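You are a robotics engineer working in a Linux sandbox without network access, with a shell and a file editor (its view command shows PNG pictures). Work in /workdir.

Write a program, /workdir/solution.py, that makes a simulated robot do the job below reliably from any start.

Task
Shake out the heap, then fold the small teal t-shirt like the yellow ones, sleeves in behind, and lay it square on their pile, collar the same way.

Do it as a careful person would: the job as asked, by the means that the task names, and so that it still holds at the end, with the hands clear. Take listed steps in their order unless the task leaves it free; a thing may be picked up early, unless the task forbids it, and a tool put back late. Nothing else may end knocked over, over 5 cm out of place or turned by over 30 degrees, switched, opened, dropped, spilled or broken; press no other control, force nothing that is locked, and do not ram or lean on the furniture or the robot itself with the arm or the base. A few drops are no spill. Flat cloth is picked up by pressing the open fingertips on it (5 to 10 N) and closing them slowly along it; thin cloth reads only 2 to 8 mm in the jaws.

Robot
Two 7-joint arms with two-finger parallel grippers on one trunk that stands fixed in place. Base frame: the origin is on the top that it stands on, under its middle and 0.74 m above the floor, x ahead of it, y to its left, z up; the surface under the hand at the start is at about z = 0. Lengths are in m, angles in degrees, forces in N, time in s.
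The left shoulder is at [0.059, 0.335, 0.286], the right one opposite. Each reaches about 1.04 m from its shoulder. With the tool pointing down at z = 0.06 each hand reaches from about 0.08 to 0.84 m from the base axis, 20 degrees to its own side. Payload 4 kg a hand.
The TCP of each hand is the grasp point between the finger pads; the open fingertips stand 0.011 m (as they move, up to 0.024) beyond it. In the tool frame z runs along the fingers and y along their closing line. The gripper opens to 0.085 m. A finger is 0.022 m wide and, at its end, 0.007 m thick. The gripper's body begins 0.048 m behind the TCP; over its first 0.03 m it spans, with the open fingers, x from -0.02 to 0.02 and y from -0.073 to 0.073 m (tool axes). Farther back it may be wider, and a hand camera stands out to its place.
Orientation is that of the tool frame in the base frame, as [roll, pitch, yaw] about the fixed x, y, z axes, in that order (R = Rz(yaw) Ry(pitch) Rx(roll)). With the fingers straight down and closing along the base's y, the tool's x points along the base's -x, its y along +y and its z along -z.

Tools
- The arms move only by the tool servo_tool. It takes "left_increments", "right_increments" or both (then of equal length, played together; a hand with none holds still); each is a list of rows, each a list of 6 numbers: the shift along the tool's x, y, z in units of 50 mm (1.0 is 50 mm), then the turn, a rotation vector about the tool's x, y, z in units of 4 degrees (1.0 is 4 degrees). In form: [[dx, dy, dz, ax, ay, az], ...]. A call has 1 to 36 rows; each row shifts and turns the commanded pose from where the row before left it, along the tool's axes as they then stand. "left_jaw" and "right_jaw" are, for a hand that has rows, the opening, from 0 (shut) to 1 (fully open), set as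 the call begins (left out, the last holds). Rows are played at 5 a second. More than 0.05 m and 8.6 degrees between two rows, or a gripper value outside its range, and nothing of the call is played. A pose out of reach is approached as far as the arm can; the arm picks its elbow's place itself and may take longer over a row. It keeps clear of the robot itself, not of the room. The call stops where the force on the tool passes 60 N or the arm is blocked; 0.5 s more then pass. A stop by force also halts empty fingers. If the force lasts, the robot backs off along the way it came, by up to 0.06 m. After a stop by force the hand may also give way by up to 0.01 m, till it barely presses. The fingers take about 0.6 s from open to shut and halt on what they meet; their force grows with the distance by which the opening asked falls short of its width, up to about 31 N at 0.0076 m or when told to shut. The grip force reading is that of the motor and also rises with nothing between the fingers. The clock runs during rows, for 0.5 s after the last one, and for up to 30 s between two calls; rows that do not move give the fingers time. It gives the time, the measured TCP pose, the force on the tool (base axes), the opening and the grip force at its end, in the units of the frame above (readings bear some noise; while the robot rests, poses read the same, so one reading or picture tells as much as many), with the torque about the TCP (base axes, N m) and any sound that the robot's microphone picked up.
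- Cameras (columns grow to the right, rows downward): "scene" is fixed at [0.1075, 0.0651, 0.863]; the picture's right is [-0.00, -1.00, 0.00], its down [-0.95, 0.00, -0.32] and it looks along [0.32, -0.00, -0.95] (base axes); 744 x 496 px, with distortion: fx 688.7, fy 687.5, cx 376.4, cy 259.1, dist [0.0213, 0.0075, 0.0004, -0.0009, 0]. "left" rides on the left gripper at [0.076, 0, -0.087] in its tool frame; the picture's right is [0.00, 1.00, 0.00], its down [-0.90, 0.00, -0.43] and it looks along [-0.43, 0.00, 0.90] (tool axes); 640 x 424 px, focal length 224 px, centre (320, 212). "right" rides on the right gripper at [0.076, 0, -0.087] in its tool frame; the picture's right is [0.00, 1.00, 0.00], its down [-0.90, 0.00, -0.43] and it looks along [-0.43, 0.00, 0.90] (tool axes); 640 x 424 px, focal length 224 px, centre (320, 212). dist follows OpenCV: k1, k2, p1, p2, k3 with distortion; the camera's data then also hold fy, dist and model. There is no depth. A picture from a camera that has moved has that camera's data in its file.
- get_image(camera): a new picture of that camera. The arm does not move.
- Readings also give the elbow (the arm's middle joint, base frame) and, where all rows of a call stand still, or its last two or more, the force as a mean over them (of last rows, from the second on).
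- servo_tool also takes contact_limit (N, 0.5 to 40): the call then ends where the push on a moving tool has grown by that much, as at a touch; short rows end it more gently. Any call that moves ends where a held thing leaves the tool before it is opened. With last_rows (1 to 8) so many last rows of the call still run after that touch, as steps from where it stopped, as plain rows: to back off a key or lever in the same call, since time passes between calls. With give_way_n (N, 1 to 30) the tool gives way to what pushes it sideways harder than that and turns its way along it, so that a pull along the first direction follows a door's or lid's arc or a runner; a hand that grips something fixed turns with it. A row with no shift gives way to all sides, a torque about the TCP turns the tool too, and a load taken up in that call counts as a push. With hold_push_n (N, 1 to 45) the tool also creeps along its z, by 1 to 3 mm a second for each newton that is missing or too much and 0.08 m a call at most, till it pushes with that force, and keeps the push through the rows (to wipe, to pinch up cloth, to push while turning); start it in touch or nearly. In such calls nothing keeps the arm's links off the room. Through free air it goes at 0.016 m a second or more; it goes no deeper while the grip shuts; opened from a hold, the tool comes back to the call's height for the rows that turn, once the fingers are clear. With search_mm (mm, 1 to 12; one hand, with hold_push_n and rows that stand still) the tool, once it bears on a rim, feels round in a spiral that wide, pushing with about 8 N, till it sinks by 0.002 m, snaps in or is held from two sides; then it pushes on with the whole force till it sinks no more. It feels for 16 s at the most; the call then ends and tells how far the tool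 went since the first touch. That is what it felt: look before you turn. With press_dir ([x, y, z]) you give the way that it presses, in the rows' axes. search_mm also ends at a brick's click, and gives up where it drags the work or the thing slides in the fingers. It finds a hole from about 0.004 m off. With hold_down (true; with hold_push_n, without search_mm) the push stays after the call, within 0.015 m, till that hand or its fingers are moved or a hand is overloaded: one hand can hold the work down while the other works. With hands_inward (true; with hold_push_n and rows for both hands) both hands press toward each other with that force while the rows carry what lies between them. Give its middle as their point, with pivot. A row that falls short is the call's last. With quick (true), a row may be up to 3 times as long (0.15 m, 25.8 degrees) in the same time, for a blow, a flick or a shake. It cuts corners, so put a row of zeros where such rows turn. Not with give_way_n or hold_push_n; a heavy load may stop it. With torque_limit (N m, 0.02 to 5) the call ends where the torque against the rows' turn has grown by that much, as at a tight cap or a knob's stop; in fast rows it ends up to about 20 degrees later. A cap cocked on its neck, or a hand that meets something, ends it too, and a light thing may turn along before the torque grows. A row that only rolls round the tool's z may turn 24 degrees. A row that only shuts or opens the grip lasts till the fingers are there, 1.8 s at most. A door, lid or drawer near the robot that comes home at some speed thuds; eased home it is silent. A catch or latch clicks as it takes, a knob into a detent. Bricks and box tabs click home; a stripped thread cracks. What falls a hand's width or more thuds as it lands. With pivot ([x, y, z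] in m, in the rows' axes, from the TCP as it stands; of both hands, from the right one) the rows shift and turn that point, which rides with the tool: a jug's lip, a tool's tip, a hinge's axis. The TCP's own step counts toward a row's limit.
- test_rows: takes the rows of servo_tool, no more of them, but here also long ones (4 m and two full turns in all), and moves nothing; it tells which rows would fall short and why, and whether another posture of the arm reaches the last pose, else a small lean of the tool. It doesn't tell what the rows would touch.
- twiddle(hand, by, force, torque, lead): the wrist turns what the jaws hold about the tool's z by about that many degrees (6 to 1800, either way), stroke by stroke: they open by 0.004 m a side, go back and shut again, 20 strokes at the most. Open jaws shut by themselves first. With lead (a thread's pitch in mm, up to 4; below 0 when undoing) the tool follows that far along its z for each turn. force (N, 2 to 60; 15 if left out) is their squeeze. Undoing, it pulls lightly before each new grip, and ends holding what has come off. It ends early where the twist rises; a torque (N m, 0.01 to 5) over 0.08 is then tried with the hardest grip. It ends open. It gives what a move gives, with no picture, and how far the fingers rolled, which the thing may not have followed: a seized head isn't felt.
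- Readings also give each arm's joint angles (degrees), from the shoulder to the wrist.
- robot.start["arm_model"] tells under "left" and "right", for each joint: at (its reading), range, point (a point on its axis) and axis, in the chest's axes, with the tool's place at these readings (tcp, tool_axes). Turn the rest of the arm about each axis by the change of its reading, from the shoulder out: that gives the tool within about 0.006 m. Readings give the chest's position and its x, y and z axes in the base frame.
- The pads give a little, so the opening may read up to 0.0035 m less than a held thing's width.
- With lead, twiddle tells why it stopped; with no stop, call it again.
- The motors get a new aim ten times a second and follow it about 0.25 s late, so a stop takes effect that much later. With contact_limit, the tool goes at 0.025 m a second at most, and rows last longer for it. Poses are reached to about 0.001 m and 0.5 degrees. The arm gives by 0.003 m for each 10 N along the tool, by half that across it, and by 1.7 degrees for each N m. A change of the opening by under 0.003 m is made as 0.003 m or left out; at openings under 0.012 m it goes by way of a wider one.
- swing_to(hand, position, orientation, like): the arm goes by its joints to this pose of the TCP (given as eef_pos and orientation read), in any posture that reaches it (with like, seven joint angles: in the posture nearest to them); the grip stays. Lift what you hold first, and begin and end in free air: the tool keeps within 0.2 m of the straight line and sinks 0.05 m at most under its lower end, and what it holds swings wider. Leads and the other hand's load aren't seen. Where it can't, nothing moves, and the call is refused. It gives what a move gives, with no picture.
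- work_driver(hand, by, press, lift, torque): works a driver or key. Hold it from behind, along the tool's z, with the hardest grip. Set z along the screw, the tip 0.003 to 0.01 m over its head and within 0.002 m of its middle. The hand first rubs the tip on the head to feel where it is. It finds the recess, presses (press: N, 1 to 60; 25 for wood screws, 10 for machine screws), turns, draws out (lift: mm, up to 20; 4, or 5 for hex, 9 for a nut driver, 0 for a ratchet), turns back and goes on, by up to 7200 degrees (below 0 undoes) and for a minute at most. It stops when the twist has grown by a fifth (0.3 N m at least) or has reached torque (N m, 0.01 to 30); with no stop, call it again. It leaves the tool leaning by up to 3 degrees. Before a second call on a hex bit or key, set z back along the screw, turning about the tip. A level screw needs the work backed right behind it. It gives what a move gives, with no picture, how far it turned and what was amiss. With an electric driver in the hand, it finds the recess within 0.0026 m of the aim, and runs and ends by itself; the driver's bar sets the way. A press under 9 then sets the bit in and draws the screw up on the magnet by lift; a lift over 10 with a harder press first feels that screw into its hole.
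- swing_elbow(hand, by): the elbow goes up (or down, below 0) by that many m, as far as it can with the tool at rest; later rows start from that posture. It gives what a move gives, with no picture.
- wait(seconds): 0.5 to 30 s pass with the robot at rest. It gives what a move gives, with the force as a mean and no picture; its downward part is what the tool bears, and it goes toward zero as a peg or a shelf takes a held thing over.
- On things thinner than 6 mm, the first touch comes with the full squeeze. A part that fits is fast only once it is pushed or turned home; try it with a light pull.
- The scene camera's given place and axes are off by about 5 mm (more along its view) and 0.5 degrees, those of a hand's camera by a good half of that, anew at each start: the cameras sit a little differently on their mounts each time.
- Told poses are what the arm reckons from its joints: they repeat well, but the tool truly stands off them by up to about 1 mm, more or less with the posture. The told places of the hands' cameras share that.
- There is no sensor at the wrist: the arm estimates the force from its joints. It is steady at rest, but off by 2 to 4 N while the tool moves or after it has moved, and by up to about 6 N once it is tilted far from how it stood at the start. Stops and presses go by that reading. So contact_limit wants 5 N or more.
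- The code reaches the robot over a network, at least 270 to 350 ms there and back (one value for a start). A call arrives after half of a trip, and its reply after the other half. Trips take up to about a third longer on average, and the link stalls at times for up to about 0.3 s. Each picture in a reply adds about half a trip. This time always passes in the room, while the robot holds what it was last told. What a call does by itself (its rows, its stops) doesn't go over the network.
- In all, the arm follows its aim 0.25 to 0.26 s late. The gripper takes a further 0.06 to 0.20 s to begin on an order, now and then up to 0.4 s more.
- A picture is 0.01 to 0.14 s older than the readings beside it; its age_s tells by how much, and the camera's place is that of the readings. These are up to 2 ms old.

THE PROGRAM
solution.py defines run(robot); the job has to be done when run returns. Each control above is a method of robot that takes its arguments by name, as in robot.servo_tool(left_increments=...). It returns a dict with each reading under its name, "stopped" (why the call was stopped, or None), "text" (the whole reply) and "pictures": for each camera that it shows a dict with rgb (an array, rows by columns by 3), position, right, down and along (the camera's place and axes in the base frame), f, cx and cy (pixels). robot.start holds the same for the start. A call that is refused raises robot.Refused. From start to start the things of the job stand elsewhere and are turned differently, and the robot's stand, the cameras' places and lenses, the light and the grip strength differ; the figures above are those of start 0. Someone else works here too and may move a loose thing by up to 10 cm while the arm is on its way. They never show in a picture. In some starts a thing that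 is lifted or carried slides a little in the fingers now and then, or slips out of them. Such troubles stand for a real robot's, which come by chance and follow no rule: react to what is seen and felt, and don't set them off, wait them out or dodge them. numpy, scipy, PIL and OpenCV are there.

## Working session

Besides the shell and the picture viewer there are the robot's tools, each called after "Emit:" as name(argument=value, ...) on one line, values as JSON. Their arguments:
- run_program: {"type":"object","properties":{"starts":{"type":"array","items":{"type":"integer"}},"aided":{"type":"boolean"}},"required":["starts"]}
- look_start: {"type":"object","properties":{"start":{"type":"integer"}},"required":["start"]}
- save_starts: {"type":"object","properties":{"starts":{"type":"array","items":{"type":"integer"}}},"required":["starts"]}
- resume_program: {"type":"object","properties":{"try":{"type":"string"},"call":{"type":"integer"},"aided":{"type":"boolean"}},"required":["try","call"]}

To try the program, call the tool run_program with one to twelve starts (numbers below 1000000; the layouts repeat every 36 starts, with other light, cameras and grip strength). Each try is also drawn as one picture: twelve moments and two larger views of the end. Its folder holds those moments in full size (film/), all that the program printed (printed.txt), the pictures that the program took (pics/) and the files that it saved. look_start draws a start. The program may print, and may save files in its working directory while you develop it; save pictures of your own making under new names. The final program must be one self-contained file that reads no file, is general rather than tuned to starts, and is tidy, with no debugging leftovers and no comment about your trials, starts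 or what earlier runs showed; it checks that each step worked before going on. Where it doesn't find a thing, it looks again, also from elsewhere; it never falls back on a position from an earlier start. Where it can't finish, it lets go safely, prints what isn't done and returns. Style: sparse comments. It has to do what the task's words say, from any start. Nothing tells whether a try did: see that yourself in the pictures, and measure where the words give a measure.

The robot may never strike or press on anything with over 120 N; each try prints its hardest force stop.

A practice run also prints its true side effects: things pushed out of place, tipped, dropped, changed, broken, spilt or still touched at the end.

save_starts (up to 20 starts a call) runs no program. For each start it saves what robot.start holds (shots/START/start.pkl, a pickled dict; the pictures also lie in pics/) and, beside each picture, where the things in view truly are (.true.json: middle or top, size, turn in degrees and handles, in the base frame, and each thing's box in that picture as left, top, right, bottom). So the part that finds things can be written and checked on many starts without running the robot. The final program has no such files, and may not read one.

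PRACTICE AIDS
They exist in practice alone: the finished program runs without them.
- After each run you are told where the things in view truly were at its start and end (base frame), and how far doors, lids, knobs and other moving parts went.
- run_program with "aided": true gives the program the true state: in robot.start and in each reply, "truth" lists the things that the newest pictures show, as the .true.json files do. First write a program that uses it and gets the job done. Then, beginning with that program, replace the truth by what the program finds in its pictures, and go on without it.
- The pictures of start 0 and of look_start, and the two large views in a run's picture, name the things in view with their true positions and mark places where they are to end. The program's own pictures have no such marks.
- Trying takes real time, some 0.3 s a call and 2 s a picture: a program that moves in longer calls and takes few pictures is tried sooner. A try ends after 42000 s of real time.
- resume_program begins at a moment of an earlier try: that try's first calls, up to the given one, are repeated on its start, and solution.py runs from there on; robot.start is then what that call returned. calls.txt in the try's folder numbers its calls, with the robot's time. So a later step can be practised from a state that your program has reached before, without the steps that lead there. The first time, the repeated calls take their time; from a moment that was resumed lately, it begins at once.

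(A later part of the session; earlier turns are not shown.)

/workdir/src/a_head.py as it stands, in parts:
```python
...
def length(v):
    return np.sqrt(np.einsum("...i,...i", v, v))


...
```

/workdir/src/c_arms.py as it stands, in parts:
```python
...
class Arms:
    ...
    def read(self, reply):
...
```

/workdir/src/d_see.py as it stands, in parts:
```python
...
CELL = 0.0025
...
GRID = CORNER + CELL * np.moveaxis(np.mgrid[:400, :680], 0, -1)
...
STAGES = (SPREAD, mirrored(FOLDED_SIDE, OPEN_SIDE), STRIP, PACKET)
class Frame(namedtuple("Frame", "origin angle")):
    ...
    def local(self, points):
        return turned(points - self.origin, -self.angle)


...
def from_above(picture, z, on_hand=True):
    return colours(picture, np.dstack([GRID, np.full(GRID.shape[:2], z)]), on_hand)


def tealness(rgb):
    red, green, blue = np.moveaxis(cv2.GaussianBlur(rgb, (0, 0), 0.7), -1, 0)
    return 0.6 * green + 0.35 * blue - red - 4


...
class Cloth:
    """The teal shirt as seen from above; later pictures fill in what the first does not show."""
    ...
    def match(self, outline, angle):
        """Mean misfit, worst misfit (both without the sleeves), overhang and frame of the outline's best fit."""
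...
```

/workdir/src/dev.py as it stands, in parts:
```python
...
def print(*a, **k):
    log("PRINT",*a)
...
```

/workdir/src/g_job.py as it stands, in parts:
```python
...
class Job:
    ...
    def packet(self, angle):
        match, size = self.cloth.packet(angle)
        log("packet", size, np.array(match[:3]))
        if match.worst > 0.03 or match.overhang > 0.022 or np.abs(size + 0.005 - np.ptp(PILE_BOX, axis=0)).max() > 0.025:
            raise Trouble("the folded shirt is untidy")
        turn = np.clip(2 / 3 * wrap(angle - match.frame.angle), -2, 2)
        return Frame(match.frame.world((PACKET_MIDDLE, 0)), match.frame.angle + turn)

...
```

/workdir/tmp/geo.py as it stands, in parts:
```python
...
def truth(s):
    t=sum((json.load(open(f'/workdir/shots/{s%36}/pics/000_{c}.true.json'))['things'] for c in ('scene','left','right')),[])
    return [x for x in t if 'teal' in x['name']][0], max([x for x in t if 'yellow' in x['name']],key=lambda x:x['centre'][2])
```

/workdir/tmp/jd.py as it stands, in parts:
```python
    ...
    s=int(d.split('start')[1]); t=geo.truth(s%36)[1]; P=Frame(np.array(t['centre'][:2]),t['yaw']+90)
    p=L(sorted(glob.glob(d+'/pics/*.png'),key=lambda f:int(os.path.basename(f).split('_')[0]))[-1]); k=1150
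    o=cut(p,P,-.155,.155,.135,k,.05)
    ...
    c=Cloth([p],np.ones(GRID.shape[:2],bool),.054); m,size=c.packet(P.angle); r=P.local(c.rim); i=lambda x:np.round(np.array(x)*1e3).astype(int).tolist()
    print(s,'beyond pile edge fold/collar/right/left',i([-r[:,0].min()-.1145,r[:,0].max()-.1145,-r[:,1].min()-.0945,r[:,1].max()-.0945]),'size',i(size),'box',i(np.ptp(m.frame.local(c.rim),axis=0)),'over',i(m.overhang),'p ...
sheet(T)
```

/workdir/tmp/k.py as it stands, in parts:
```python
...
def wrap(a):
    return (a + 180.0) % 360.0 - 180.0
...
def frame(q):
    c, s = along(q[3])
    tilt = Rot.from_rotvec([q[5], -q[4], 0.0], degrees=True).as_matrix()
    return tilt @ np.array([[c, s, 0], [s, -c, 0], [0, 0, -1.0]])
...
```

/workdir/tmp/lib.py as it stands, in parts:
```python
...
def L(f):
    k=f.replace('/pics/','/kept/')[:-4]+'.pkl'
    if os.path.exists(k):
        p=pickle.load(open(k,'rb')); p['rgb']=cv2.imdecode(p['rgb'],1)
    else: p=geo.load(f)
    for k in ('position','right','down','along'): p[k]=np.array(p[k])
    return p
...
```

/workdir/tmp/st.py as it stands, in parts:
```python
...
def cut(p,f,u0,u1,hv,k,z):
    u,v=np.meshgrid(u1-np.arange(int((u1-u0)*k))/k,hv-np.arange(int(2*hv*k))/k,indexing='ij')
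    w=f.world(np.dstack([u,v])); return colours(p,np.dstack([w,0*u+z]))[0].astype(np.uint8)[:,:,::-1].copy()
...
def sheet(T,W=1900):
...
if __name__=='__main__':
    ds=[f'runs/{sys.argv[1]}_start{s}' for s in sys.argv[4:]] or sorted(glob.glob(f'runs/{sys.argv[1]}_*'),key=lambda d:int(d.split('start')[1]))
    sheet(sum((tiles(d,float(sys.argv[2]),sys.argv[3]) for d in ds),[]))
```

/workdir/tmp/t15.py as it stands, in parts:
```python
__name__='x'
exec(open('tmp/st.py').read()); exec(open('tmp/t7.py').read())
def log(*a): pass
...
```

```bash
cd /workdir && sed -n 1,260p src/g_job.py
```

```text
# ---------------------------------------------------------------- the job

class Job:
    def __init__(self, robot):
        self.arms = Arms(robot)
        self.table = self.room = self.cloth = self.laid = None
        self.misses = 0

    # looking

    def survey(self, x=0.47, y=0.25):
        self.arms.travel({hand: view_pose(hand, np.array([x, y * SIDE[hand]]), 0.62)[1] for hand in HANDS})
        return [self.arms.picture(hand) for hand in HANDS]

    def view(self, target, height, choice=0):
        views = [(*view_pose(hand, target, height), hand) for hand in HANDS]
        _, q, hand = sorted(views, key=lambda view: view[0] + 0.1 * length(target - BASES[view[2]]))[choice]
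        with suppress(Blocked):
            self.arms.travel({hand: q, OTHER[hand]: aside(OTHER[hand])})
        return self.arms.picture(hand)

    def evidence(self, pictures):
        scene = pile_evidence(self.arms.picture("scene"), self.table, on_hand=False)
        return scene + sum(pile_evidence(picture, self.table) for picture in pictures)

    def locate_pile(self, guess):
        evidence = []
        for choice, height in ((0, 0.42), (1, 0.5), (0, 0.34)):
            evidence.append(pile_evidence(self.view(guess, height, choice), self.table))
            score, lead, pile = find_pile(np.mean(evidence[-2:], 0))
            log("pile", score, lead, pile)
            if score > 0.9 - 0.08 * len(evidence) and lead > 0.11 and length(pile.origin - guess) < 0.06:
                self.room = Room(self.table, pile)
                return pile
            guess = pile.origin if score > 0.5 else guess
        raise Trouble("the pile was not found")

    def pile_moved(self):
        """Check on the pile from where the hands are."""
        evidence, old = self.evidence([self.arms.picture(hand) for hand in HANDS]), self.room.pile
        score, _, pile = find_pile(evidence * (length(GRID - old.origin) < 0.3))
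        stays = refined(lambda f: pile_score(evidence, f), old)
        log("watch", score, stays[0], length(pile.origin - old.origin))
        if score < 0.7 or length((stays[1] if stays[0] > score - 0.3 else pile).origin - old.origin) < 0.022:
            return False
        pile = Frame(pile.origin, old.angle + wrap(2 * (pile.angle - old.angle)) / 2)
        self.room = Room(self.table, refined(lambda f: pile_score(evidence, f), pile)[1])
        log("TROUBLE pile moved", old, self.room.pile)
        return True

    def set_up(self):
        pictures = []
        for x, y in ((0.47, 0.25), (0.36, 0.48), (0.62, 0.3)):
            pictures += self.survey(x, y)
            self.table = find_table(pictures)
            self.cloth = Cloth(pictures, self.table)
            with suppress(Trouble):
                self.locate_pile(find_pile(self.evidence(pictures[-2:]))[2].origin)
            if self.room and self.cloth.found:
                return self.look(self.cloth.middle, 0.45)
        raise Trouble("the teal shirt was not found" if self.room else "the pile was not found")

    def look(self, target, height=0.62, z=0.005):
        for attempt in range(4):
            pictures = [self.view(target, height, attempt // 2)]
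            cloth = Cloth(pictures, self.table, z)
            if not cloth.found:
                cloth = Cloth(self.survey(), self.table, z)
            elif length(cloth.middle - target) < 0.08 or attempt == 3:
                if len(cloth.unseen):
                    cloth = Cloth(pictures + [self.view((target + cloth.unseen.mean(0)) / 2, 0.62)], self.table, z)
                self.cloth = cloth
                return cloth
            if cloth.found:
                target = cloth.middle
        raise Trouble("the teal shirt was not found")

    def still_there(self, hand, q):
        picture = self.arms.picture(hand)
        rgb, seen = from_above(picture, q[2] + 0.005)
        near = seen & (length(GRID - q[:2]) < 0.05) & ~grown(self.cloth.pattern, 0.02)
        cells, teal = GRID[near], tealness(rgb)[near] > 0
        rays = np.linspace(cells, (cells + np.array(picture["position"][:2])) / 2, 8)
        wrong = np.where(teal, sample(self.cloth.depth, rays).max(0) < -0.012, self.cloth.depth[near] > 0.012)
        log("still there", hand, wrong.sum() * CELL ** 2 * 1e4)
        return wrong.sum() * CELL ** 2 < 4e-4 * (1 + self.misses) ** 2

    # gripping

    def holding(self):
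        return [hand for hand in HANDS if 0.0006 < self.arms.width(hand) < 0.02]

    def check_grip(self, hands=HANDS):
        if len(self.holding()) < len(hands):
            raise Trouble("the cloth is not in the fingers")

    def grasp(self, poses, opening, hands=HANDS, press=True):
        """Come down on the cloth and shut the fingers; after a miss they take in more of it."""
        arms = self.arms
        try:
            arms.travel(shifted(poses, z=CLEAR_Z), opening + 0.008 * min(self.misses, 2))
            arms.raise_elbows()
            poses = {hand: poses[hand] for hand in hands}
            arms.move(shifted(poses, z=0.06))
            if not all([self.still_there(hand, q) for hand, q in poses.items()]):
                raise Trouble("the shirt is no longer where it was seen")
            arms.move(shifted(poses, z=0.02), shifted(poses, z=0.002))
            if press:
                arms.stay(2, hands=hands, hold_push_n=7)
                arms.stay(1, 0, hands, hold_push_n=7)
            else:
                arms.stay(1, 0, hands)
            self.check_grip(hands)
        except Trouble:
            self.misses += 1
            self.let_go()
            raise
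        self.misses = 0

    def let_go(self, onward=None, opening=0.03):
        """Open the fingers; drawn away onward, they lay the pinched edge down flat."""
        self.arms.stay(1, opening if onward is None else 0.6 * opening)
        if onward is not None:
            with suppress(Blocked):
                at = self.arms.at
                self.arms.move(shifted(at, onward * 0.018, 0.012), shifted(at, onward * 0.03, 0.04), step=0.012, jaw=opening)
        self.arms.rise()

    def carry(self, holds, hands, step=0.04, **options):
        plan = plan_holds([held(self.arms.at, hands)] + holds, hands, at=self.arms.at, **options)
        log("carry", plan.cost)
        self.arms.move(*sum(plan.legs[1:], []), step=step)

    def recover(self, trouble):
        """Lay out what is still held, free the hands and look again."""
        print(f"Going on from a fresh look: {trouble}.")
        with suppress(Trouble):
            if self.holding():
                self.lay_out()
        self.put_down()
        self.look(self.cloth.middle)

    def put_down(self):
        with suppress(Trouble):
            if self.holding():
                self.arms.move({hand: pose(q[:2], min(q[2], 0.12), q[3], q[4:]) for hand, q in self.arms.at.items()})
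        self.let_go()

    # opening the shirt

    def span(self):
        return length(self.arms.at["left"][:2] - self.arms.at["right"][:2])

    def line(self):
        return unit(self.arms.at["left"][:2] - self.arms.at["right"][:2])

    def lifting(self, grips, hands, height, width, then=(), level=0.0):
        """The plan for taking up two places of the cloth, so that it hangs free, with room to be spread."""
        pull = 0.6 * (self.cloth.middle - np.mean(grips, 0))
        facing = np.clip(wrap(heading((grips[0] - grips[1]) * SIDE[hands[0]]) - 90), -20, 20)
        spans = (min(0.9 * length(grips[0] - grips[1]), width), width)
        holds = [Hold(*grips, level, UPRIGHT), Hold(*(0.96 * grips + 0.04 * grips[::-1] + pull), 0.28, ANY_TILT)]
        ways = [holds + [hanging(hands, x, facing, span, height) for span in spans] + list(then) for x in (0.34, 0.42)]
        return plan_holds(min(ways, key=lambda way: plan_holds(way, hands, False).cost), hands)

    def lift(self, plan, hands=HANDS, opening=0.03):
        log("lift", plan.cost, plan.hands)
        self.grasp(plan.legs[0][0], opening, hands)
        self.arms.move(*plan.legs[1], *plan.legs[2])
        self.arms.raise_elbows()
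        self.check_grip(hands)
        self.pile_moved()

    def spread(self, limit):
        """Draw the hands apart until the cloth is taut."""
        def widen(by):
            self.arms.move({hand: q + pose(self.line() * SIDE[hand] * by / 2, 0, 0) for hand, q in self.arms.at.items()})

        def tension():
            return (self.arms.force("right") - self.arms.force("left"))[:2] @ self.line() / 2

        readings, taut = [tension()], False
        while self.span() < limit - 0.004 and len(readings) < 30:
            widen(min(0.008 if taut else 0.02, limit - self.span()))
            excess = tension() - max(np.median(readings), 0.6)
            if excess > (1.8 if taut else 3.2):
                widen(-min(0.007 * excess - 0.005, 0.025))
                break
            taut = excess > 1.5
            readings.append(tension())

    def shake(self):
        across = turned(self.line(), -90)
        with suppress(Blocked):
            self.arms.play([shifted(self.arms.at, across * 0.055 * k) for k in (1, 1, -1, -1, 1, 1, -1, -1, 0, 0)])

    def lay(self, frame, hands, half, hang):
        holds = laying(frame, half, hang)
        above = holds[0]._replace(z=hang + 0.04)
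        self.carry([held(self.arms.at, hands)._replace(z=hang + 0.06), above] + holds, hands)
        self.laid = frame if len(self.holding()) == 2 and half > 0.19 else None
        self.let_go(-along(frame.angle))

    def lay_out(self):
        holding = self.holding()
        half = self.span() / 2 if len(holding) == 2 else 0.13
        hang = 0.38 if half > 0.19 else 0.44
        _, frame, hands = self.room.lay_site(half, hang, holding, self.arms.at)
        log("lay_out", _, frame, hands, half)
        self.lay(frame, hands, half, hang)
        self.look(frame.world((hang - 0.24, 0)))

    def far_pairs(self):
        """Pairs of grips, best first: far apart, and off the line by which the cloth was last stretched in vain."""
        corners = [c._replace(place=c.place + c.inward * INSET) for c in self.cloth.corners()]
        corners = [c for c in corners if sample(self.room.for_fingers, c.place)[0] > -0.012]
        pairs = []
        for p, q in combinations(corners, 2):
            grips = np.array([p.place, q.place])
            merit = length(p.place - q.place) + (min(p.turn, 80) + min(q.turn, 80)) / 2000
            if self.laid:
                merit += 2 * self.laid.local(grips)[:, 0].max()
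            if length(p.place - q.place) > 0.14:
                pairs.append((-merit, grips))
        return sorted(pairs, key=first)[:6]

    def shake_out(self, pairs):
        """Take the cloth by the best pair of grips that the arms manage, spread it, shake it and lay it out."""
        best = (np.inf, None, None)
        for (demerit, grips), hands in product(pairs, ORDERS):
            if demerit < best[0]:
                cost = self.lifting(grips, hands, 0.46, 0.54).cost
                if cost < 60:
                    best = min(best, (demerit + max(cost - 10, cost / 10) / 200, grips, hands), key=first)
        _, grips, hands = best
        if hands:
            _, site, order = self.room.lay_site(0.23, 0.38)
            self.lift(self.lifting(grips, hands, 0.46, 0.54, laying(site, 0.23 if hands == order else -0.23, 0.38)))
            self.spread(0.56)
        else:
            self.lift_anywhere()
        self.shake()
        self.check_grip(HANDS[:1])
        self.lay_out()

    def lift_anywhere(self):
        """Take the cloth with one hand, where its fingers have room on the table or on the pile."""
        room = np.minimum(np.maximum(self.room.for_fingers, self.room.on_pile - 0.03), self.cloth.depth - 0.005)
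        place = GRID.reshape(-1, 2)[(np.minimum(room, 0.012) - 0.02 * length(GRID - [0.4, 0])).argmax()]
        level = 0.008 + PILE_TOP * (sample(self.room.on_pile, place)[0] > -0.03)
        plans = [self.lifting(np.array([place, place + 0.28 * along(way * SIDE[hands[1]])]), hands, 0.5, 0.26, level=level)
                 for hands, way in product(ORDERS, (55, 90, 125))]
        plan = min(plans, key=first)
        self.lift(plan, plan.hands[:1], 0.045)

    def lay_by_hem(self, hem):
        """Hang the shirt from its hem and lay it flat, face down."""
        grips = np.array([self.cloth.outermost(hem, (-1, side), self.room.for_fingers) for side in (1, -1)])
        way = 1 if self.cloth.lies_face_down(hem) else -1
        plans = []
```

```bash
cd /workdir && sed -n 260,490p src/g_job.py; cat src/dev.py; cat tmp/lib.py
```

```text
        plans = []
        for hands in ORDERS:
            cost, site = self.room.fold_site(hands[::way])
            plan = self.lifting(grips, hands, 0.48, 0.3, laying(site, 0.148 * way, HEM_HANG))
            log("site", way, hands, cost, site, plan.cost)
            plans.append((cost + plan.cost, plan))
        plan = min(plans, key=first)[1]
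        self.lift(plan)
        self.spread(0.301)
        hands = plan.hands[::way]
        site = self.room.fold_site(hands)[1]
        self.lay(site, hands, self.span() / 2, HEM_HANG)
        self.look(site.world((BODY_LENGTH / 2, 0)))

    def open_out(self):
        """Shake the shirt out until its hem shows, then lay it flat. Gives its frame."""
        by_hem = 0
        for attempt in range(12):
            flaw, hem = self.cloth.hem()
            flat = self.cloth.match(SPREAD, hem.angle)
            log("hem", flaw, self.cloth.area, flat, self.cloth.shows_print())
            leeway = 1 + 0.08 * attempt
            if flat.mean < 0.0038 * leeway and flat.worst < 0.0145 * leeway and not self.cloth.shows_print():
                return flat.frame
            try:
                if flaw > 1.3 or self.cloth.area < 0.06:
                    by_hem = 0
                    self.shake_out(self.far_pairs())
                elif by_hem < 2:
                    by_hem += 1
                    self.lay_by_hem(hem)
                else:
                    by_hem = 0
                    sleeves = np.array([self.cloth.outermost(hem, (0.6, side), self.room.for_fingers) for side in (1, -1)])
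                    self.shake_out([(-2, sleeves)] + self.far_pairs())
            except Trouble as trouble:
                self.recover(trouble)
        raise Trouble("the shirt would not lie flat")

    # folding

    def fold(self, holds, opening, trim=None):
        plan = best_plan(holds)
        log("fold", plan.cost, plan.hands, sample(self.room.for_fingers, np.array(holds[0][:2])))
        keys = [leg[-1] for leg in plan.legs]
        self.grasp(keys[0], opening)
        ways = {hand: length(keys[2][hand][:2] - keys[0][hand][:2]) for hand in HANDS}
        arch, path = holds[1].z / ways[plan.hands[0]], []
        for angle in np.linspace(0, np.pi, max(9, int(max(ways.values()) / 0.022)))[1:]:
            weights = [max(np.cos(angle), 0), 1 - abs(np.cos(angle)), max(-np.cos(angle), 0)]
            path.append({hand: weights @ np.array([key[hand] for key in keys]) for hand in HANDS})
            for hand in HANDS:
                path[-1][hand][2] = holds[2].z * angle / np.pi + arch * ways[hand] * np.sin(angle)
        try:
            self.arms.move(*path)
            if trim:
                trim()
        except Trouble:
            with suppress(Trouble):
                self.arms.move(*path[np.argmin([self.arms.distance(poses) for poses in path])::-1])
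            self.let_go(unit(holds[0].a - holds[2].a))
            raise
        self.let_go(unit(holds[2].a - holds[0].a))

    def trim_crease(self, frame, side, wanted, drop):
        """Draw the held flap on, as far as the hands' cameras show that its crease still lies too far out."""
        for gain, blind in ((1.5, 1), (2.4, 0.7), (2.4, 0), (2.0, 0)):
            goal, worst = {}, 0
            for hand, q in self.arms.at.items():
                u = frame.local(q[:2])[0]
                edge = crease(self.arms.picture(hand), frame, side, u)
                if len(edge) > 5:
                    excess = np.median(edge[:, 1] - np.interp(edge[:, 0], *wanted))
                else:
                    excess = blind * (0.008 + 0.015 * u)
                log("crease", side, gain, hand, frame.local(q[:2]), len(edge), edge.mean(0) if len(edge) else [0, 0], excess)
                goal[hand] = q + pose(along(frame.angle - 90 * side) * np.clip(gain * excess, -0.012, 0.04), 0, 0)
                worst = max(worst, abs(excess))
            self.arms.move(goal, step=0.015)
            if worst < 0.005:
                break
        self.arms.move(shifted(self.arms.at, z=-drop))

    def fold_side(self, frame, side):
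        """Fold one side in by its hem corner and its sleeve."""
        cloth = self.cloth
        v = cloth.edge(frame, side, 0.025) - INSET
        hem = (cloth.ends(frame, side * v)[0][0] + INSET, v)
        u = np.linspace(0.3, 0.35, 11)
        reach = np.minimum(cloth.edge(frame, side, u), cloth.edge(frame, side, u + 0.012)) - INSET
        free = sample(self.room.for_fingers, frame.world(np.c_[u, side * reach]))
        reach += np.clip(free + 0.004, np.minimum(0.155 - reach, 0), 0)
        best = (reach + 0.6 * u).argmax()
        sleeve = (u[best], reach[best])
        marks, creases = np.array([0.03, 0.24, 0.34]), np.array([0.086, 0.093, 0.0918])
        if side < 0:
            opposite = np.median([cloth.edge(frame, 1, marks + step) for step in (-0.01, 0, 0.01)], 0)
            creases += 0.002 + np.clip(creases - opposite, -0.008, 0.008)
        ends = (2 * creases[0] + 0.038 - hem[1], 2 * creases[2] + 0.068 - sleeve[1])
        log("side", side, hem, sleeve, creases)
        self.fold(side_fold(frame, side, hem, sleeve, ends), 0.03,
                  lambda: self.trim_crease(frame, side, (marks, creases + 0.006), 0.008 + 0.003 * side))

    def fold_up(self, frame):
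        """Fold both sides with their sleeves onto the back, then the hem up to the shoulders."""
        stage = 0
        for _ in range(7):
            try:
                if stage < 2:
                    self.fold_side(frame, (1, -1)[stage])
                else:
                    frame, half, total = self.cloth.strip(frame)
                    self.fold(half_fold(frame, half, total), 0.04)
            except Trouble as trouble:
                print(f"Checking the fold: {trouble}.")
            if stage < 2:
                self.look(frame.world((BODY_LENGTH / 2, 0)))
            else:
                self.look(frame.world((PACKET_MIDDLE, 0)), 0.45, 0.01)
            for stage in (stage + 1, stage):
                match = self.cloth.match(STAGES[stage], frame.angle)
                log("stage", stage, match, *[self.cloth.edge(match.frame, side, np.array([0.03, 0.24, 0.31, 0.38])) for side in (1, -1)])
                if match.mean < 0.008 and match.worst < 0.03 and (stage < 2 or match.overhang < 0.03):
                    break
            else:
                raise Trouble("a fold came out untidy")
            if stage == 3:
                return self.packet(frame.angle)
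            frame = match.frame
        raise Trouble("the shirt could not be folded")

    # stacking

    def take_packet(self, frame):
        """Take the packet by its fold, deep enough to hold the folded sides too. Gives the plan and the grip."""
        for deeper in (0, 0.006, 0.012):
            start, end = self.cloth.ends(frame, np.linspace(-0.07, 0.07, 29))
            left, right = (self.cloth.edge(frame, side, np.median(start) + 0.03) for side in (1, -1))
            fold = Frame(frame.world((np.median(start), (left - right) / 2 + 0.003)), frame.angle)
            grip = ((left + right) / 2 - 0.023, PACKET_BITE + deeper, end.max() - np.median(start))
            plan = best_plan(off_table(fold, *grip[:2]) + onto_pile(self.room.pile, *grip), firm=PACKET_FIRM)
            log("stack", plan.cost, plan.hands, np.array(grip))
            poses = {hand: skimming(q) for hand, q in plan.legs[0][0].items()}
            with suppress(Trouble):
                self.grasp(poses, 0.058 + 2 * deeper, press=False)
                if min(self.arms.width(hand) for hand in HANDS) > 0.0046 - deeper / 6:
                    return plan, grip
                self.let_go(-along(frame.angle), 0.05)
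            log("TROUBLE thin grip")
            self.look(frame.origin, 0.45, 0.01)
            frame = self.packet(frame.angle)
        raise Trouble("the folded shirt could not be taken up")

    def packet(self, angle):
        match, size = self.cloth.packet(angle)
        log("packet", size, np.array(match[:3]))
        if match.worst > 0.03 or match.overhang > 0.022 or np.abs(size + 0.005 - np.ptp(PILE_BOX, axis=0)).max() > 0.025:
            raise Trouble("the folded shirt is untidy")
        turn = np.clip(2 / 3 * wrap(angle - match.frame.angle), -2, 2)
        return Frame(match.frame.world((PACKET_MIDDLE, 0)), match.frame.angle + turn)

    def stack(self, frame):
        self.locate_pile(self.room.pile.origin)
        plan, (half, bite, size) = self.take_packet(frame)
        self.arms.move(*sum(plan.legs[1:4], []))
        self.arms.raise_elbows()
        self.check_grip()
        self.pile_moved()
        # The thicker the grip, the more of the packet's length is gathered in it.
        bite += np.clip(5 * (np.mean([self.arms.width(hand) for hand in HANDS]) - 0.0069), -0.006, 0.006)
        self.carry(onto_pile(self.room.pile, half, bite, size), plan.hands, 0.02, firm=PACKET_FIRM)
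        self.let_go(-along(self.room.pile.angle), 0.04)

    def pat_flat(self):
        """Pat the shirt down with the open fingertips, from its middle to the fold."""
        pile, options = self.room.pile, []
        places = pile.world(list(product((0.02, -0.015, -0.045, -0.072, -0.098), (0.016, -0.016))))
        for hand, turn, tilt in product(HANDS, (0, 180), (0, 15, -15)):
            yaw, lean = unwound(hand, pile.origin, pile.angle + turn), tilt * along(pile.angle)
            poses = [pose(place, PILE_TOP + z, yaw, lean) for place in places for z in (0.04, 0, 0, 0.04)]
            options.append((strain(posture(hand, poses)[0]).max() + abs(tilt) / 30, hand, poses))
        _, hand, poses = min(options, key=first)
        with suppress(Trouble):
            self.arms.travel({hand: poses[0] + pose((0, 0), 0.06, 0), OTHER[hand]: aside(OTHER[hand])}, FULL_OPENING)
            self.arms.raise_elbows()
            self.arms.move(*[{hand: q} for q in poses], step=0.012)

    def inspect(self, leeway, overhang):
        """Check the shirt's shape, how far its edges are off the pile's, and how far they hang over."""
        pile = self.room.pile
        cloth = self.look(pile.origin, 0.45, PILE_TOP + 0.012)
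        match, rim = cloth.packet(pile.angle)[0], pile.local(cloth.rim)
        misses = np.array([rim.min(0), rim.max(0)]) - PILE_BOX
        log("RESULT", rim.min(0), rim.max(0), cloth.area, cloth.shows_print(), np.array(match[:3]), pile.local(match.frame.world((PACKET_MIDDLE, 0))), match.frame.angle - pile.angle)
        log(side_views(self))
        if not cloth.shows_print() or match.overhang > leeway - 0.004 or match.worst > leeway:
            raise Trouble("it did not keep its shape")
        if abs(match.frame.local(GRID[cloth.pattern].mean(0))[1]) > leeway - 0.004:
            raise Trouble("its front is not in the middle")
        if np.abs([*misses, misses[1] - misses[0]]).max() > leeway or abs(wrap(match.frame.angle - pile.angle)) > 7:
            raise Trouble("its edges are off those of the pile")
        # A collar that hangs over sags, and looks shorter than it is.
        if (misses * [[-1, -1], [1.3, 1]]).max() > overhang:
            raise Trouble("it hangs over the pile")

    def run(self):
        self.set_up()
        for attempts_left in (2, 1, 0):
            try:
                self.stack(self.fold_up(self.open_out()))
                self.pat_flat()
                return self.inspect(0.025 - 0.002 * attempts_left, 0.025 - 0.004 * attempts_left)
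            except Trouble as trouble:
                if not attempts_left:
                    raise
                self.recover(trouble)


def run(robot):
    job = Job(robot)
    try:
        job.run()
    except Exception as trouble:
        with suppress(Trouble):
            job.put_down()
        print(f"The teal shirt does not lie neatly folded on the pile: {trouble}.")
    with suppress(Trouble):
        job.arms.travel({hand: aside(hand) for hand in HANDS})
# ---- dev
import os, re, builtins, time, pickle, json
_LOG = open("log.txt", "w")
def log(*a):
    builtins.print(*[np.round(x,3).tolist() if isinstance(x,(np.ndarray,np.floating,float)) else x for x in a], file=_LOG, flush=True)
def print(*a, **k):
    log("PRINT",*a)
def variant():
    return int(re.search(r"start(\d+)", os.getcwd()).group(1)) // 36
_play, _picture = Arms.play, Arms.picture
def _play2(s, path, jaw=None, **o):
    t0=time.time()
    try: _play(s,path,jaw,**o)
    finally:
        r=s.reply
        log("  servo",len(path),"jaw" if jaw is not None else "",jaw if jaw is not None else "","t",r["time_s"],"real %.0f"%(time.time()-t0),r["stopped"] or "",*[f'{h[0]}:{np.round(s.at[h][:3],3).tolist()}{np.round(s.at[h][3:]).astype(int).tolist()} F{r[h+"_contact_force"]} w{r[h+"_width"]} g{r[h+"_grip_force"]}'.replace(", ",",") for h in HANDS],*[l for l in r["text"].split("\n") if not l.startswith(("left_","right_","chest","time_s")) and "joints allow" not in l and "truth" not in l[:10]])
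def _picture2(s,camera):
    rep=s.robot.get_image(camera=camera)
    s.truth=rep.get("truth",[])
    fs=sorted(f for f in os.listdir("pics") if f.endswith(".png")) if os.path.isdir("pics") else []
    log("  look",camera,fs[-1:] ,[(t["own_corners"],t["neck"],t["lies_open"],t["top_z"]) for t in s.truth if "teal" in t["name"]])
    with open("looks.jsonl","a") as f: f.write(json.dumps(dict(camera=camera,file=fs[-1:],t=s.reply["time_s"],truth=s.truth,at={h:s.at[h].tolist() for h in HANDS},joints={h:s.reply[h+"_joint angles"] for h in HANDS}))+"\n")
    p=rep["pictures"][camera]
    if fs:
        os.makedirs("kept",exist_ok=True)
        pickle.dump({**p,"rgb":cv2.imencode(".jpg",np.asarray(p["rgb"],np.uint8),[1,95,cv2.IMWRITE_JPEG_SAMPLING_FACTOR,cv2.IMWRITE_JPEG_SAMPLING_FACTOR_444])[1]},open("kept/"+fs[-1][:-4]+".pkl","wb"))
    return p
Arms.play, Arms.picture = _play2, _picture2
def side_views(job):
    pile=job.room.pile; opts=[]
    for h,d,fl,r in product(HANDS,(90,-90,70,-70,110,-110),(90,-90),(.2,.16)):
        a=pile.angle+d; xy=pile.origin-along(a)*r-along(a+fl)*.076
        q=pose(xy,.05,unwound(h,xy,a+fl),along(a)*62)
        opts.append((strain(posture(h,[q,q+pose((0,0),.13,0)])[0]).sum()+abs(abs(d)-90)/10+(.2-r)*10,h,q))
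    c,h,q=min(opts,key=first)
    with suppress(Trouble):
        job.arms.travel({h:q+pose((0,0),.13,0),OTHER[h]:aside(OTHER[h])}); job.arms.raise_elbows(); job.arms.move({h:q}); job.arms.picture(h); job.arms.rise()
        return "SIDEVIEW"
import sys,glob,time,json,pickle; sys.path.insert(0,'/workdir/tmp')
import geo,os
exec(''.join(open(f).read() for f in sorted(glob.glob('/workdir/src/[a-w]_*.py'))))
def L(f):
    k=f.replace('/pics/','/kept/')[:-4]+'.pkl'
    if os.path.exists(k):
        p=pickle.load(open(k,'rb')); p['rgb']=cv2.imdecode(p['rgb'],1)
    else: p=geo.load(f)
    for k in ('position','right','down','along'): p[k]=np.array(p[k])
    return p
def log(*a): print(*[np.round(x,3).tolist() if isinstance(x,(np.ndarray,np.floating,float)) else x for x in a],end=' ')
```

```bash
cd /workdir && ls runs/024_start1027 runs/024_start1027/pics | head -60; head -40 runs/024_start1027/calls.txt; du -sh runs; df -h . | tail -1; nproc
```

```text
runs/024_start1027:
calls.txt
film
film.png
pics
printed.txt
solution.py

runs/024_start1027/pics:
000_left.json
000_left.png
000_right.json
000_right.png
000_scene.json
000_scene.png
002_left.json
002_left.png
003_right.json
003_right.png
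004_scene.json
004_scene.png
006_left.json
006_left.png
009_right.json
009_right.png
018_left.json
018_left.png
019_right.json
019_right.png
026_left.json
026_left.png
027_right.json
027_right.png
028_scene.json
028_scene.png
057_left.json
057_left.png
060_right.json
060_right.png
068_left.json
068_left.png
069_right.json
069_right.png
076_left.json
076_left.png
077_right.json
077_right.png
078_scene.json
078_scene.png
088_left.json
088_left.png
091_right.json
091_right.png
097_left.json
097_left.png
098_right.json
098_right.png
104_left.json
104_left.png
105_right.json
1 3.9 s servo_tool
2 4.3 s get_image
3 4.8 s get_image
4 5.4 s get_image
5 8.6 s servo_tool
6 8.9 s get_image
7 12.7 s servo_tool
8 13.0 s get_image
9 20.4 s servo_tool
10 22.1 s swing_to
11 24.0 s swing_to
12 26.1 s swing_to
13 28.1 s swing_to
14 30.1 s servo_tool
15 30.4 s get_image
16 31.0 s get_image
17 32.6 s servo_tool
18 33.8 s servo_tool
19 39.6 s servo_tool
20 43.8 s servo_tool
21 44.1 s get_image
22 44.6 s get_image
23 45.1 s get_image
24 46.7 s servo_tool
25 47.8 s servo_tool
26 48.8 s servo_tool
27 49.8 s servo_tool
28 50.8 s servo_tool
29 51.9 s servo_tool
30 52.9 s servo_tool
31 53.9 s servo_tool
32 55.0 s servo_tool
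33 56.2 s servo_tool
34 57.2 s servo_tool
35 58.2 s servo_tool
36 59.2 s servo_tool
37 60.3 s servo_tool
38 61.3 s servo_tool
39 64.5 s servo_tool
40 70.7 s servo_tool
1.7G	runs
/dev/vda        252G  3.2G   78G   4% /
2
```

View /workdir/runs/024_start1027/film.png

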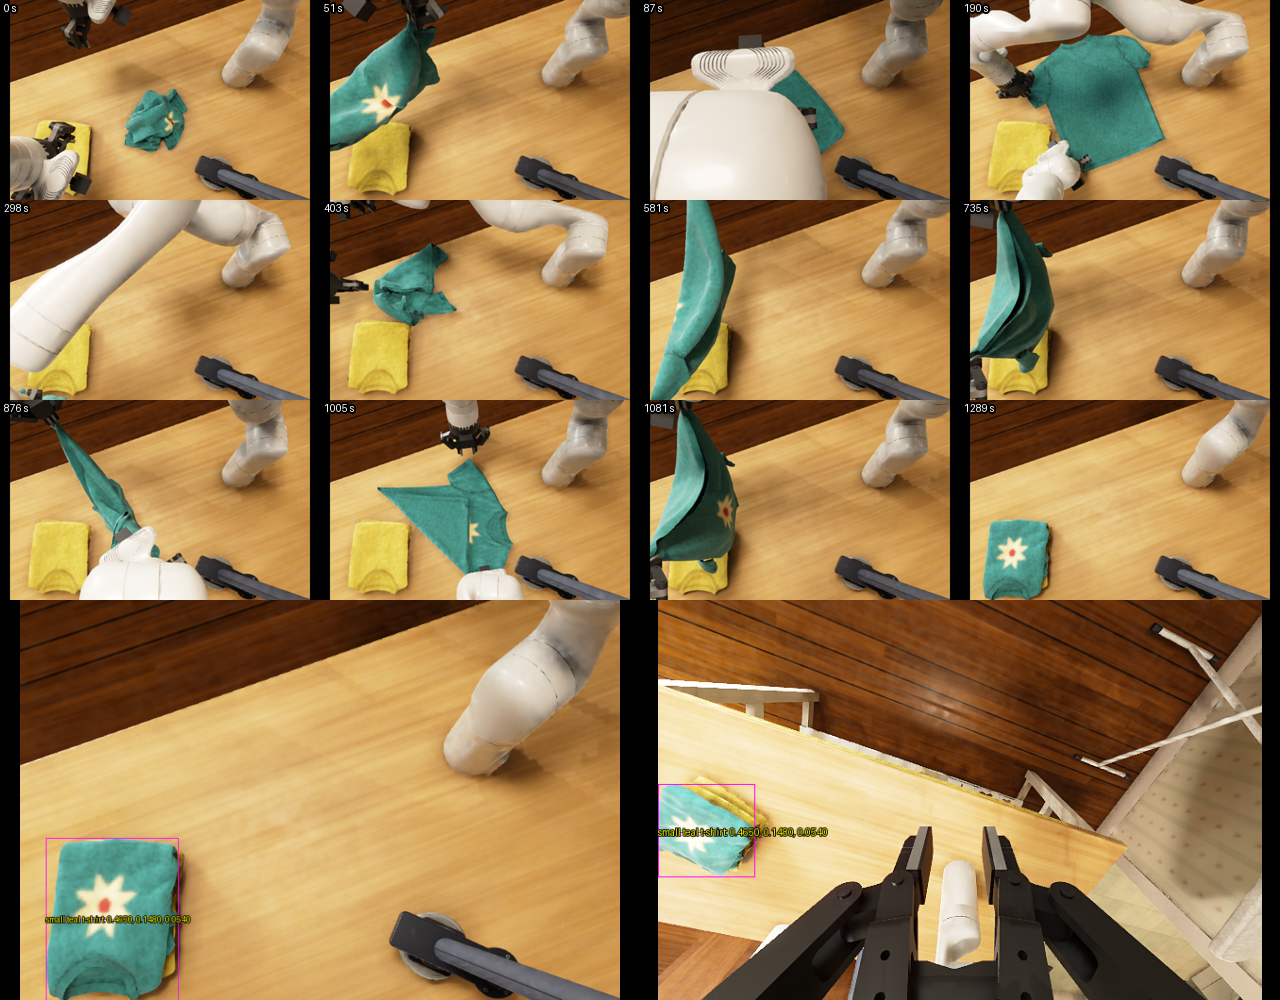

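```bash
cd /workdir && cat > tmp/un.py <<'E'
__name__='x'
exec(open('tmp/st.py').read())
# un.py run k starts : stage tiles from an unaided run
T=[]; k=float(sys.argv[2])
for s in sys.argv[3:]:
    d=f'runs/{sys.argv[1]}_start{s}'; t=geo.truth(int(s)%36)[1]; P=Frame(np.array(t['centre'][:2]),t['yaw']+90)
    fs=sorted(glob.glob(d+'/pics/*.png'),key=lambda f:int(os.path.basename(f).split('_')[0])); ns={int(os.path.basename(f).split('_')[0]) for f in fs}
    for f in fs:
        n=int(os.path.basename(f).split('_')[0])
        if 'scene' in f or n-1 in ns or n+1 in ns: continue
        p=L(f); c=Cloth([p],np.ones(GRID.shape[:2],bool),.005)
        if not c.found: continue
        i=lambda x:np.round(np.array(x)*1e3).astype(int).tolist()
        if length(c.middle-P.origin)<.07:
            c=Cloth([p],np.ones(GRID.shape[:2],bool),.054); m,size=c.packet(P.angle); r=P.local(c.rim)
            o=cut(p,P,-.155,.155,.135,k,.05); cv2.rectangle(o,(int((.135-.0945)*k),int((.155-.1145)*k)),(int((.135+.0945)*k),int((.155+.1145)*k)),(0,0,255),1)
            print(s,n,'beyond fold/collar/right/left',i([-r[:,0].min()-.1145,r[:,0].max()-.1145,-r[:,1].min()-.0945,r[:,1].max()-.0945]),'size',i(size),'match',i(m[:3]),'turn %.0f'%wrap(m.frame.angle-P.angle))
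        else:
            best=None
            for st in (2,3):
                if abs(c.area-(.074,.037)[st-2])>.012: continue
                ms=[c.match(STAGES[st],a) for a in range(0,360,45)]; m=min(ms,key=first)
                if m.mean<.012: best=(st,m)
            if not best: continue
            st,m=best
            o=cut(p,m.frame,-.03,.47,.125,k,.005) if st==2 else cut(p,m.frame,.18,.47,.13,k,.01)
            print('   ',s,n,'stage',st,i(m[:3]))
        cv2.putText(o,f'{s}:{n}',(2,13),0,.45,(0,0,0),1); T.append(o)
sheet(T)
E
python tmp/un.py 024 750 1015 1027 1030 1036
```

```text
    1015 9 stage 3 [10, 31, 4]
    1015 149 stage 2 [3, 11, 9]
    1015 151 stage 2 [3, 10, 5]
    1015 168 stage 3 [4, 12, 9]
1015 202 beyond fold/collar/right/left [1, 5, -4, 25] size [234, 197] match [4, 13, 11] turn -2
1015 205 beyond fold/collar/right/left [0, 4, 1, 21] size [232, 198] match [4, 14, 11] turn -2
1015 210 beyond fold/collar/right/left [1, -4, 4, 0] size [230, 91] match [8, 31, 91] turn -6
    1015 226 stage 3 [11, 50, 76]
    1015 499 stage 2 [5, 11, 9]
    1015 501 stage 2 [5, 11, 9]
    1015 517 stage 3 [4, 14, 13]
1015 548 beyond fold/collar/right/left [4, 6, -11, 21] size [237, 190] match [3, 10, 6] turn 3
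    1027 0 stage 3 [9, 33, 16]
    1027 6 stage 3 [11, 46, 24]
    1027 9 stage 3 [11, 36, 14]
    1027 147 stage 2 [2, 11, 8]
    1027 149 stage 2 [3, 21, 9]
    1027 165 stage 3 [2, 10, 8]
    1027 167 stage 3 [5, 22, 22]
1027 198 beyond fold/collar/right/left [-1, 8, 2, 0] size [237, 182] match [3, 11, 9] turn -1
1027 201 beyond fold/collar/right/left [-2, 11, 2, -1] size [239, 180] match [3, 11, 9] turn -0
1027 206 beyond fold/collar/right/left [1, -89, -3, -4] size [137, 91] match [14, 50, 88] turn 0
    1027 223 stage 3 [10, 45, 90]
    1027 225 stage 3 [10, 44, 88]
    1027 622 stage 2 [2, 18, 17]
    1027 624 stage 2 [3, 23, 16]
    1027 640 stage 3 [3, 16, 17]
    1027 642 stage 3 [7, 24, 23]
1027 667 beyond fold/collar/right/left [1, 11, 1, -3] size [239, 182] match [3, 16, 14] turn 2
    1030 9 stage 3 [12, 37, 13]
    1030 142 stage 2 [4, 10, 6]
    1030 158 stage 3 [5, 15, 11]
1030 187 beyond fold/collar/right/left [-8, 16, 2, 13] size [235, 199] match [3, 10, 6] turn 0
1030 190 beyond fold/collar/right/left [-7, 12, 1, 12] size [231, 198] match [3, 10, 5] turn 1
1030 195 beyond fold/collar/right/left [-5, 10, 5, -14] size [234, 137] match [4, 21, 40] turn -0
    1030 541 stage 2 [4, 11, 9]
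    1030 555 stage 3 [4, 13, 12]
1030 584 beyond fold/collar/right/left [-17, 17, -5, 11] size [225, 187] match [2, 11, 6] turn 3
    1036 0 stage 3 [11, 38, 18]
    1036 0 stage 3 [9, 31, 6]
    1036 6 stage 3 [11, 36, 9]
    1036 9 stage 3 [10, 31, 9]
    1036 140 stage 2 [4, 12, 11]
    1036 156 stage 3 [5, 21, 19]
    1036 158 stage 3 [9, 28, 27]
1036 191 beyond fold/collar/right/left [9, -11, 18, 2] size [228, 198] match [3, 11, 8] turn -3
1036 194 beyond fold/collar/right/left [0, -1, 15, 2] size [229, 199] match [2, 8, 7] turn -2
1036 199 beyond fold/collar/right/left [8, -13, 19, -14] size [225, 140] match [5, 26, 44] turn -3
    1036 217 stage 3 [11, 37, 62]
    1036 219 stage 3 [11, 39, 62]
    1036 366 stage 2 [5, 12, 10]
    1036 381 stage 3 [5, 15, 18]
    1036 383 stage 3 [7, 21, 19]
1036 413 beyond fold/collar/right/left [7, -10, 14, 2] size [227, 197] match [3, 10, 6] turn 0
```

View /workdir/tmp/a.jpg

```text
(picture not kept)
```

```bash
cd /workdir && cat > tmp/t16.py <<'E'
__name__='x'
exec(open('tmp/st.py').read())
for d in sorted(glob.glob('runs/02[1-4]_*'),key=lambda d:int(d.split('start')[1])):
    s=int(d.split('start')[1]); t=geo.truth(s%36)[1]; P=Frame(np.array(t['centre'][:2]),t['yaw']+90)
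    fs=sorted(glob.glob(d+'/pics/*.png'),key=lambda f:int(os.path.basename(f).split('_')[0]))
    if not fs: continue
    p=L(fs[-1]); c=Cloth([p],np.ones(GRID.shape[:2],bool),.054)
    if not c.found: continue
    rgb,seen=from_above(p,.054); st=tealness(rgb); inner=c.depth>.015
    body=np.median(rgb[inner],0); star=inner&(rgb[...,0]>body[0]+60)&(rgb[...,1]>body[1]-5)
    print(s,os.path.basename(fs[-1]),'pattern cm2 %.1f'%(c.pattern.sum()*CELL**2*1e4),'body',body.round(),'str %.0f'%np.median(st[inner]),'star',np.median(rgb[star],0).round(),'str %.0f'%np.median(st[star]),'area %.0f'%(star.sum()*CELL**2*1e4), 'table str', np.percentile(st[seen&(c.depth<-.02)&(c.depth>-.06)],[50,99]).round())
E
python tmp/t16.py
```

```text
97 181_left.png pattern cm2 0.1 body [113. 172. 162.] str 26 star [175. 199. 191.] str 7 area 3 table str [-47.   4.]
98 184_left.png pattern cm2 0.0 body [137. 177. 160.] str 21 star [199. 217. 209.] str 2 area 0 table str [-34.   1.]
99 197_right.png pattern cm2 0.0 body [ 97. 139. 129.] str 27 star [159. 184. 173.] str 7 area 5 table str [-48. -18.]
100 190_left.png pattern cm2 0.0 body [122. 163. 152.] str 18 star [nan nan nan] str nan area 0 table str [-35.  -2.]
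101 244_left.png pattern cm2 121.5 body [198. 222. 223.] str 8 star [nan nan nan] str nan area 0 table str [-38. -21.]
102 204_right.png pattern cm2 0.0 body [143. 205. 195.] str 40 star [203. 232. 223.] str 10 area 0 table str [-38.  -3.]
103 192_right.png pattern cm2 1.4 body [123. 173. 159.] str 27 star [nan nan nan] str nan area 0 table str [-40.  -1.]
104 717_left.png pattern cm2 0.0 body [136. 184. 176.] str 29 star [nan nan nan] str nan area 0 table str [-38.   1.]
105 197_left.png pattern cm2 0.0 body [165. 223. 217.] str 38 star [nan nan nan] str nan area 0 table str [-37.  -8.]
106 186_left.png pattern cm2 0.0 body [ 74. 137. 133.] str 35 star [165. 201. 200.] str 22 area 95 table str [-54. -24.]
107 196_left.png pattern cm2 0.0 body [160. 218. 203.] str 36 star [221. 252. 240.] str 8 area 0 table str [-42.   4.]
109 282_right.png pattern cm2 13.7 body [128. 197. 190.] str 32 star [197. 228. 224.] str 14 area 100 table str [-43. -10.]
110 222_left.png pattern cm2 0.0 body [149. 216. 202.] str 36 star [210. 237. 226.] str 7 area 12 table str [-38.  -1.]
111 195_left.png pattern cm2 0.8 body [ 95. 128. 108.] str 12 star [183. 221. 216.] str 19 area 74 table str [-31. -10.]
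113 223_left.png pattern cm2 72.4 body [160. 200. 187.] str 21 star [240. 237. 224.] str -23 area 59 table str [-35.  -0.]
115 210_right.png pattern cm2 0.0 body [148. 196. 192.] str 26 star [nan nan nan] str nan area 0 table str [-29.  -5.]
119 213_right.png pattern cm2 0.0 body [187. 243. 233.] str 30 star [nan nan nan] str nan area 0 table str [-28.   5.]
120 218_left.png pattern cm2 0.0 body [147. 191. 182.] str 26 star [nan nan nan] str nan area 0 table str [-35. -21.]
123 592_left.png pattern cm2 0.0 body [155. 200. 199.] str 31 star [nan nan nan] str nan area 0 table str [-32.   5.]
127 214_left.png pattern cm2 3.6 body [125. 160. 133.] str 11 star [193. 223. 212.] str 9 area 9 table str [-39.  -8.]
135 207_right.png pattern cm2 0.0 body [125. 179. 166.] str 37 star [187. 226. 217.] str 20 area 4 table str [-44. -17.]
138 240_right.png pattern cm2 68.2 body [139. 208. 213.] str 48 star [251. 254. 252.] str -15 area 97 table str [-38. -13.]
139 501_right.png pattern cm2 0.0 body [138. 189. 172.] str 28 star [208. 224. 205.] str -3 area 1 table str [-48.   5.]
140 207_left.png pattern cm2 0.0 body [147. 204. 196.] str 39 star [208. 239. 230.] str 10 area 1 table str [-39.  -7.]
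1008 208_left.png pattern cm2 46.8 body [111. 199. 191.] str 69 star [249. 251. 234.] str -18 area 56 table str [-52. -35.]
1009 298_right.png pattern cm2 45.1 body [103. 190. 193.] str 67 star [252. 247. 233.] str -22 area 55 table str [-58. -41.]
1011 185_left.png pattern cm2 50.2 body [135. 219. 205.] str 62 star [255. 255. 246.] str -17 area 56 table str [-40. -26.]
1012 210_left.png pattern cm2 44.8 body [116. 201. 203.] str 66 star [245. 247. 239.] str -14 area 57 table str [-40. -26.]
1014 222_left.png pattern cm2 44.9 body [135. 227. 224.] str 74 star [254. 255. 253.] str -17 area 54 table str [-33. -20.]
1015 548_left.png pattern cm2 25.2 body [ 88. 171. 174.] str 68 star [214. 221. 212.] str -8 area 50 table str [-39. -25.]
1017 194_left.png pattern cm2 51.4 body [106. 182. 172.] str 56 star [229. 227. 212.] str -20 area 58 table str [-47. -33.]
1018 202_left.png pattern cm2 50.9 body [111. 190. 178.] str 59 star [244. 239. 222.] str -24 area 56 table str [-55. -38.]
1020 183_left.png pattern cm2 47.8 body [100. 186. 182.] str 66 star [254. 252. 228.] str -23 area 57 table str [-67. -50.]
1021 206_left.png pattern cm2 49.5 body [135. 225. 223.] str 72 star [254. 254. 252.] str -16 area 59 table str [-37. -22.]
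1023 474_right.png pattern cm2 54.9 body [ 90. 157. 142.] str 44 star [253. 236. 192.] str -41 area 57 table str [-88. -37.]
1024 189_left.png pattern cm2 48.5 body [118. 197. 188.] str 61 star [235. 234. 222.] str -18 area 54 table str [-41. -28.]
1026 237_left.png pattern cm2 51.6 body [154. 248. 230.] str 70 star [255. 255. 254.] str -17 area 59 table str [-25. -17.]
1027 667_left.png pattern cm2 6.4 body [ 84. 174. 172.] str 71 star [215. 234. 223.] str 6 area 54 table str [-39. -25.]
1029 279_right.png pattern cm2 50.8 body [130. 206. 192.] str 55 star [254. 251. 233.] str -22 area 54 table str [-56. -34.]
1030 584_right.png pattern cm2 41.9 body [115. 194. 189.] str 62 star [242. 242. 228.] str -17 area 49 table str [-44. -27.]
1032 204_left.png pattern cm2 46.7 body [114. 192. 193.] str 65 star [231. 227. 221.] str -19 area 54 table str [-39. -29.]
1033 192_left.png pattern cm2 49.6 body [105. 181. 177.] str 60 star [229. 226. 218.] str -18 area 57 table str [-47. -34.]
1035 234_left.png pattern cm2 45.3 body [125. 221. 218.] str 76 star [254. 254. 253.] str -16 area 56 table str [-40. -21.]
1036 413_left.png pattern cm2 43.6 body [102. 196. 193.] str 77 star [254. 253. 234.] str -21 area 54 table str [-58. -44.]
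1038 196_left.png pattern cm2 40.6 body [ 98. 185. 186.] str 70 star [231. 235. 222.] str -13 area 54 table str [-49. -31.]
1039 189_left.png pattern cm2 49.9 body [106. 185. 171.] str 59 star [247. 238. 211.] str -31 area 55 table str [-66. -44.]
1041 206_left.png pattern cm2 47.4 body [137. 221. 209.] str 63 star [254. 254. 250.] str -17 area 54 table str [-39. -23.]
1042 205_left.png pattern cm2 43.5 body [102. 188. 186.] str 68 star [232. 233. 217.] str -15 area 54 table str [-49. -34.]
numpy/_core/fromnumeric.py:3860: RuntimeWarning: Mean of empty slice.
  return _methods._mean(a, axis=axis, dtype=dtype,
numpy/_core/_methods.py:136: RuntimeWarning: invalid value encountered in divide
  ret = um.true_divide(
numpy/_core/_methods.py:144: RuntimeWarning: invalid value encountered in divide
  ret = ret.dtype.type(ret / rcount)
```

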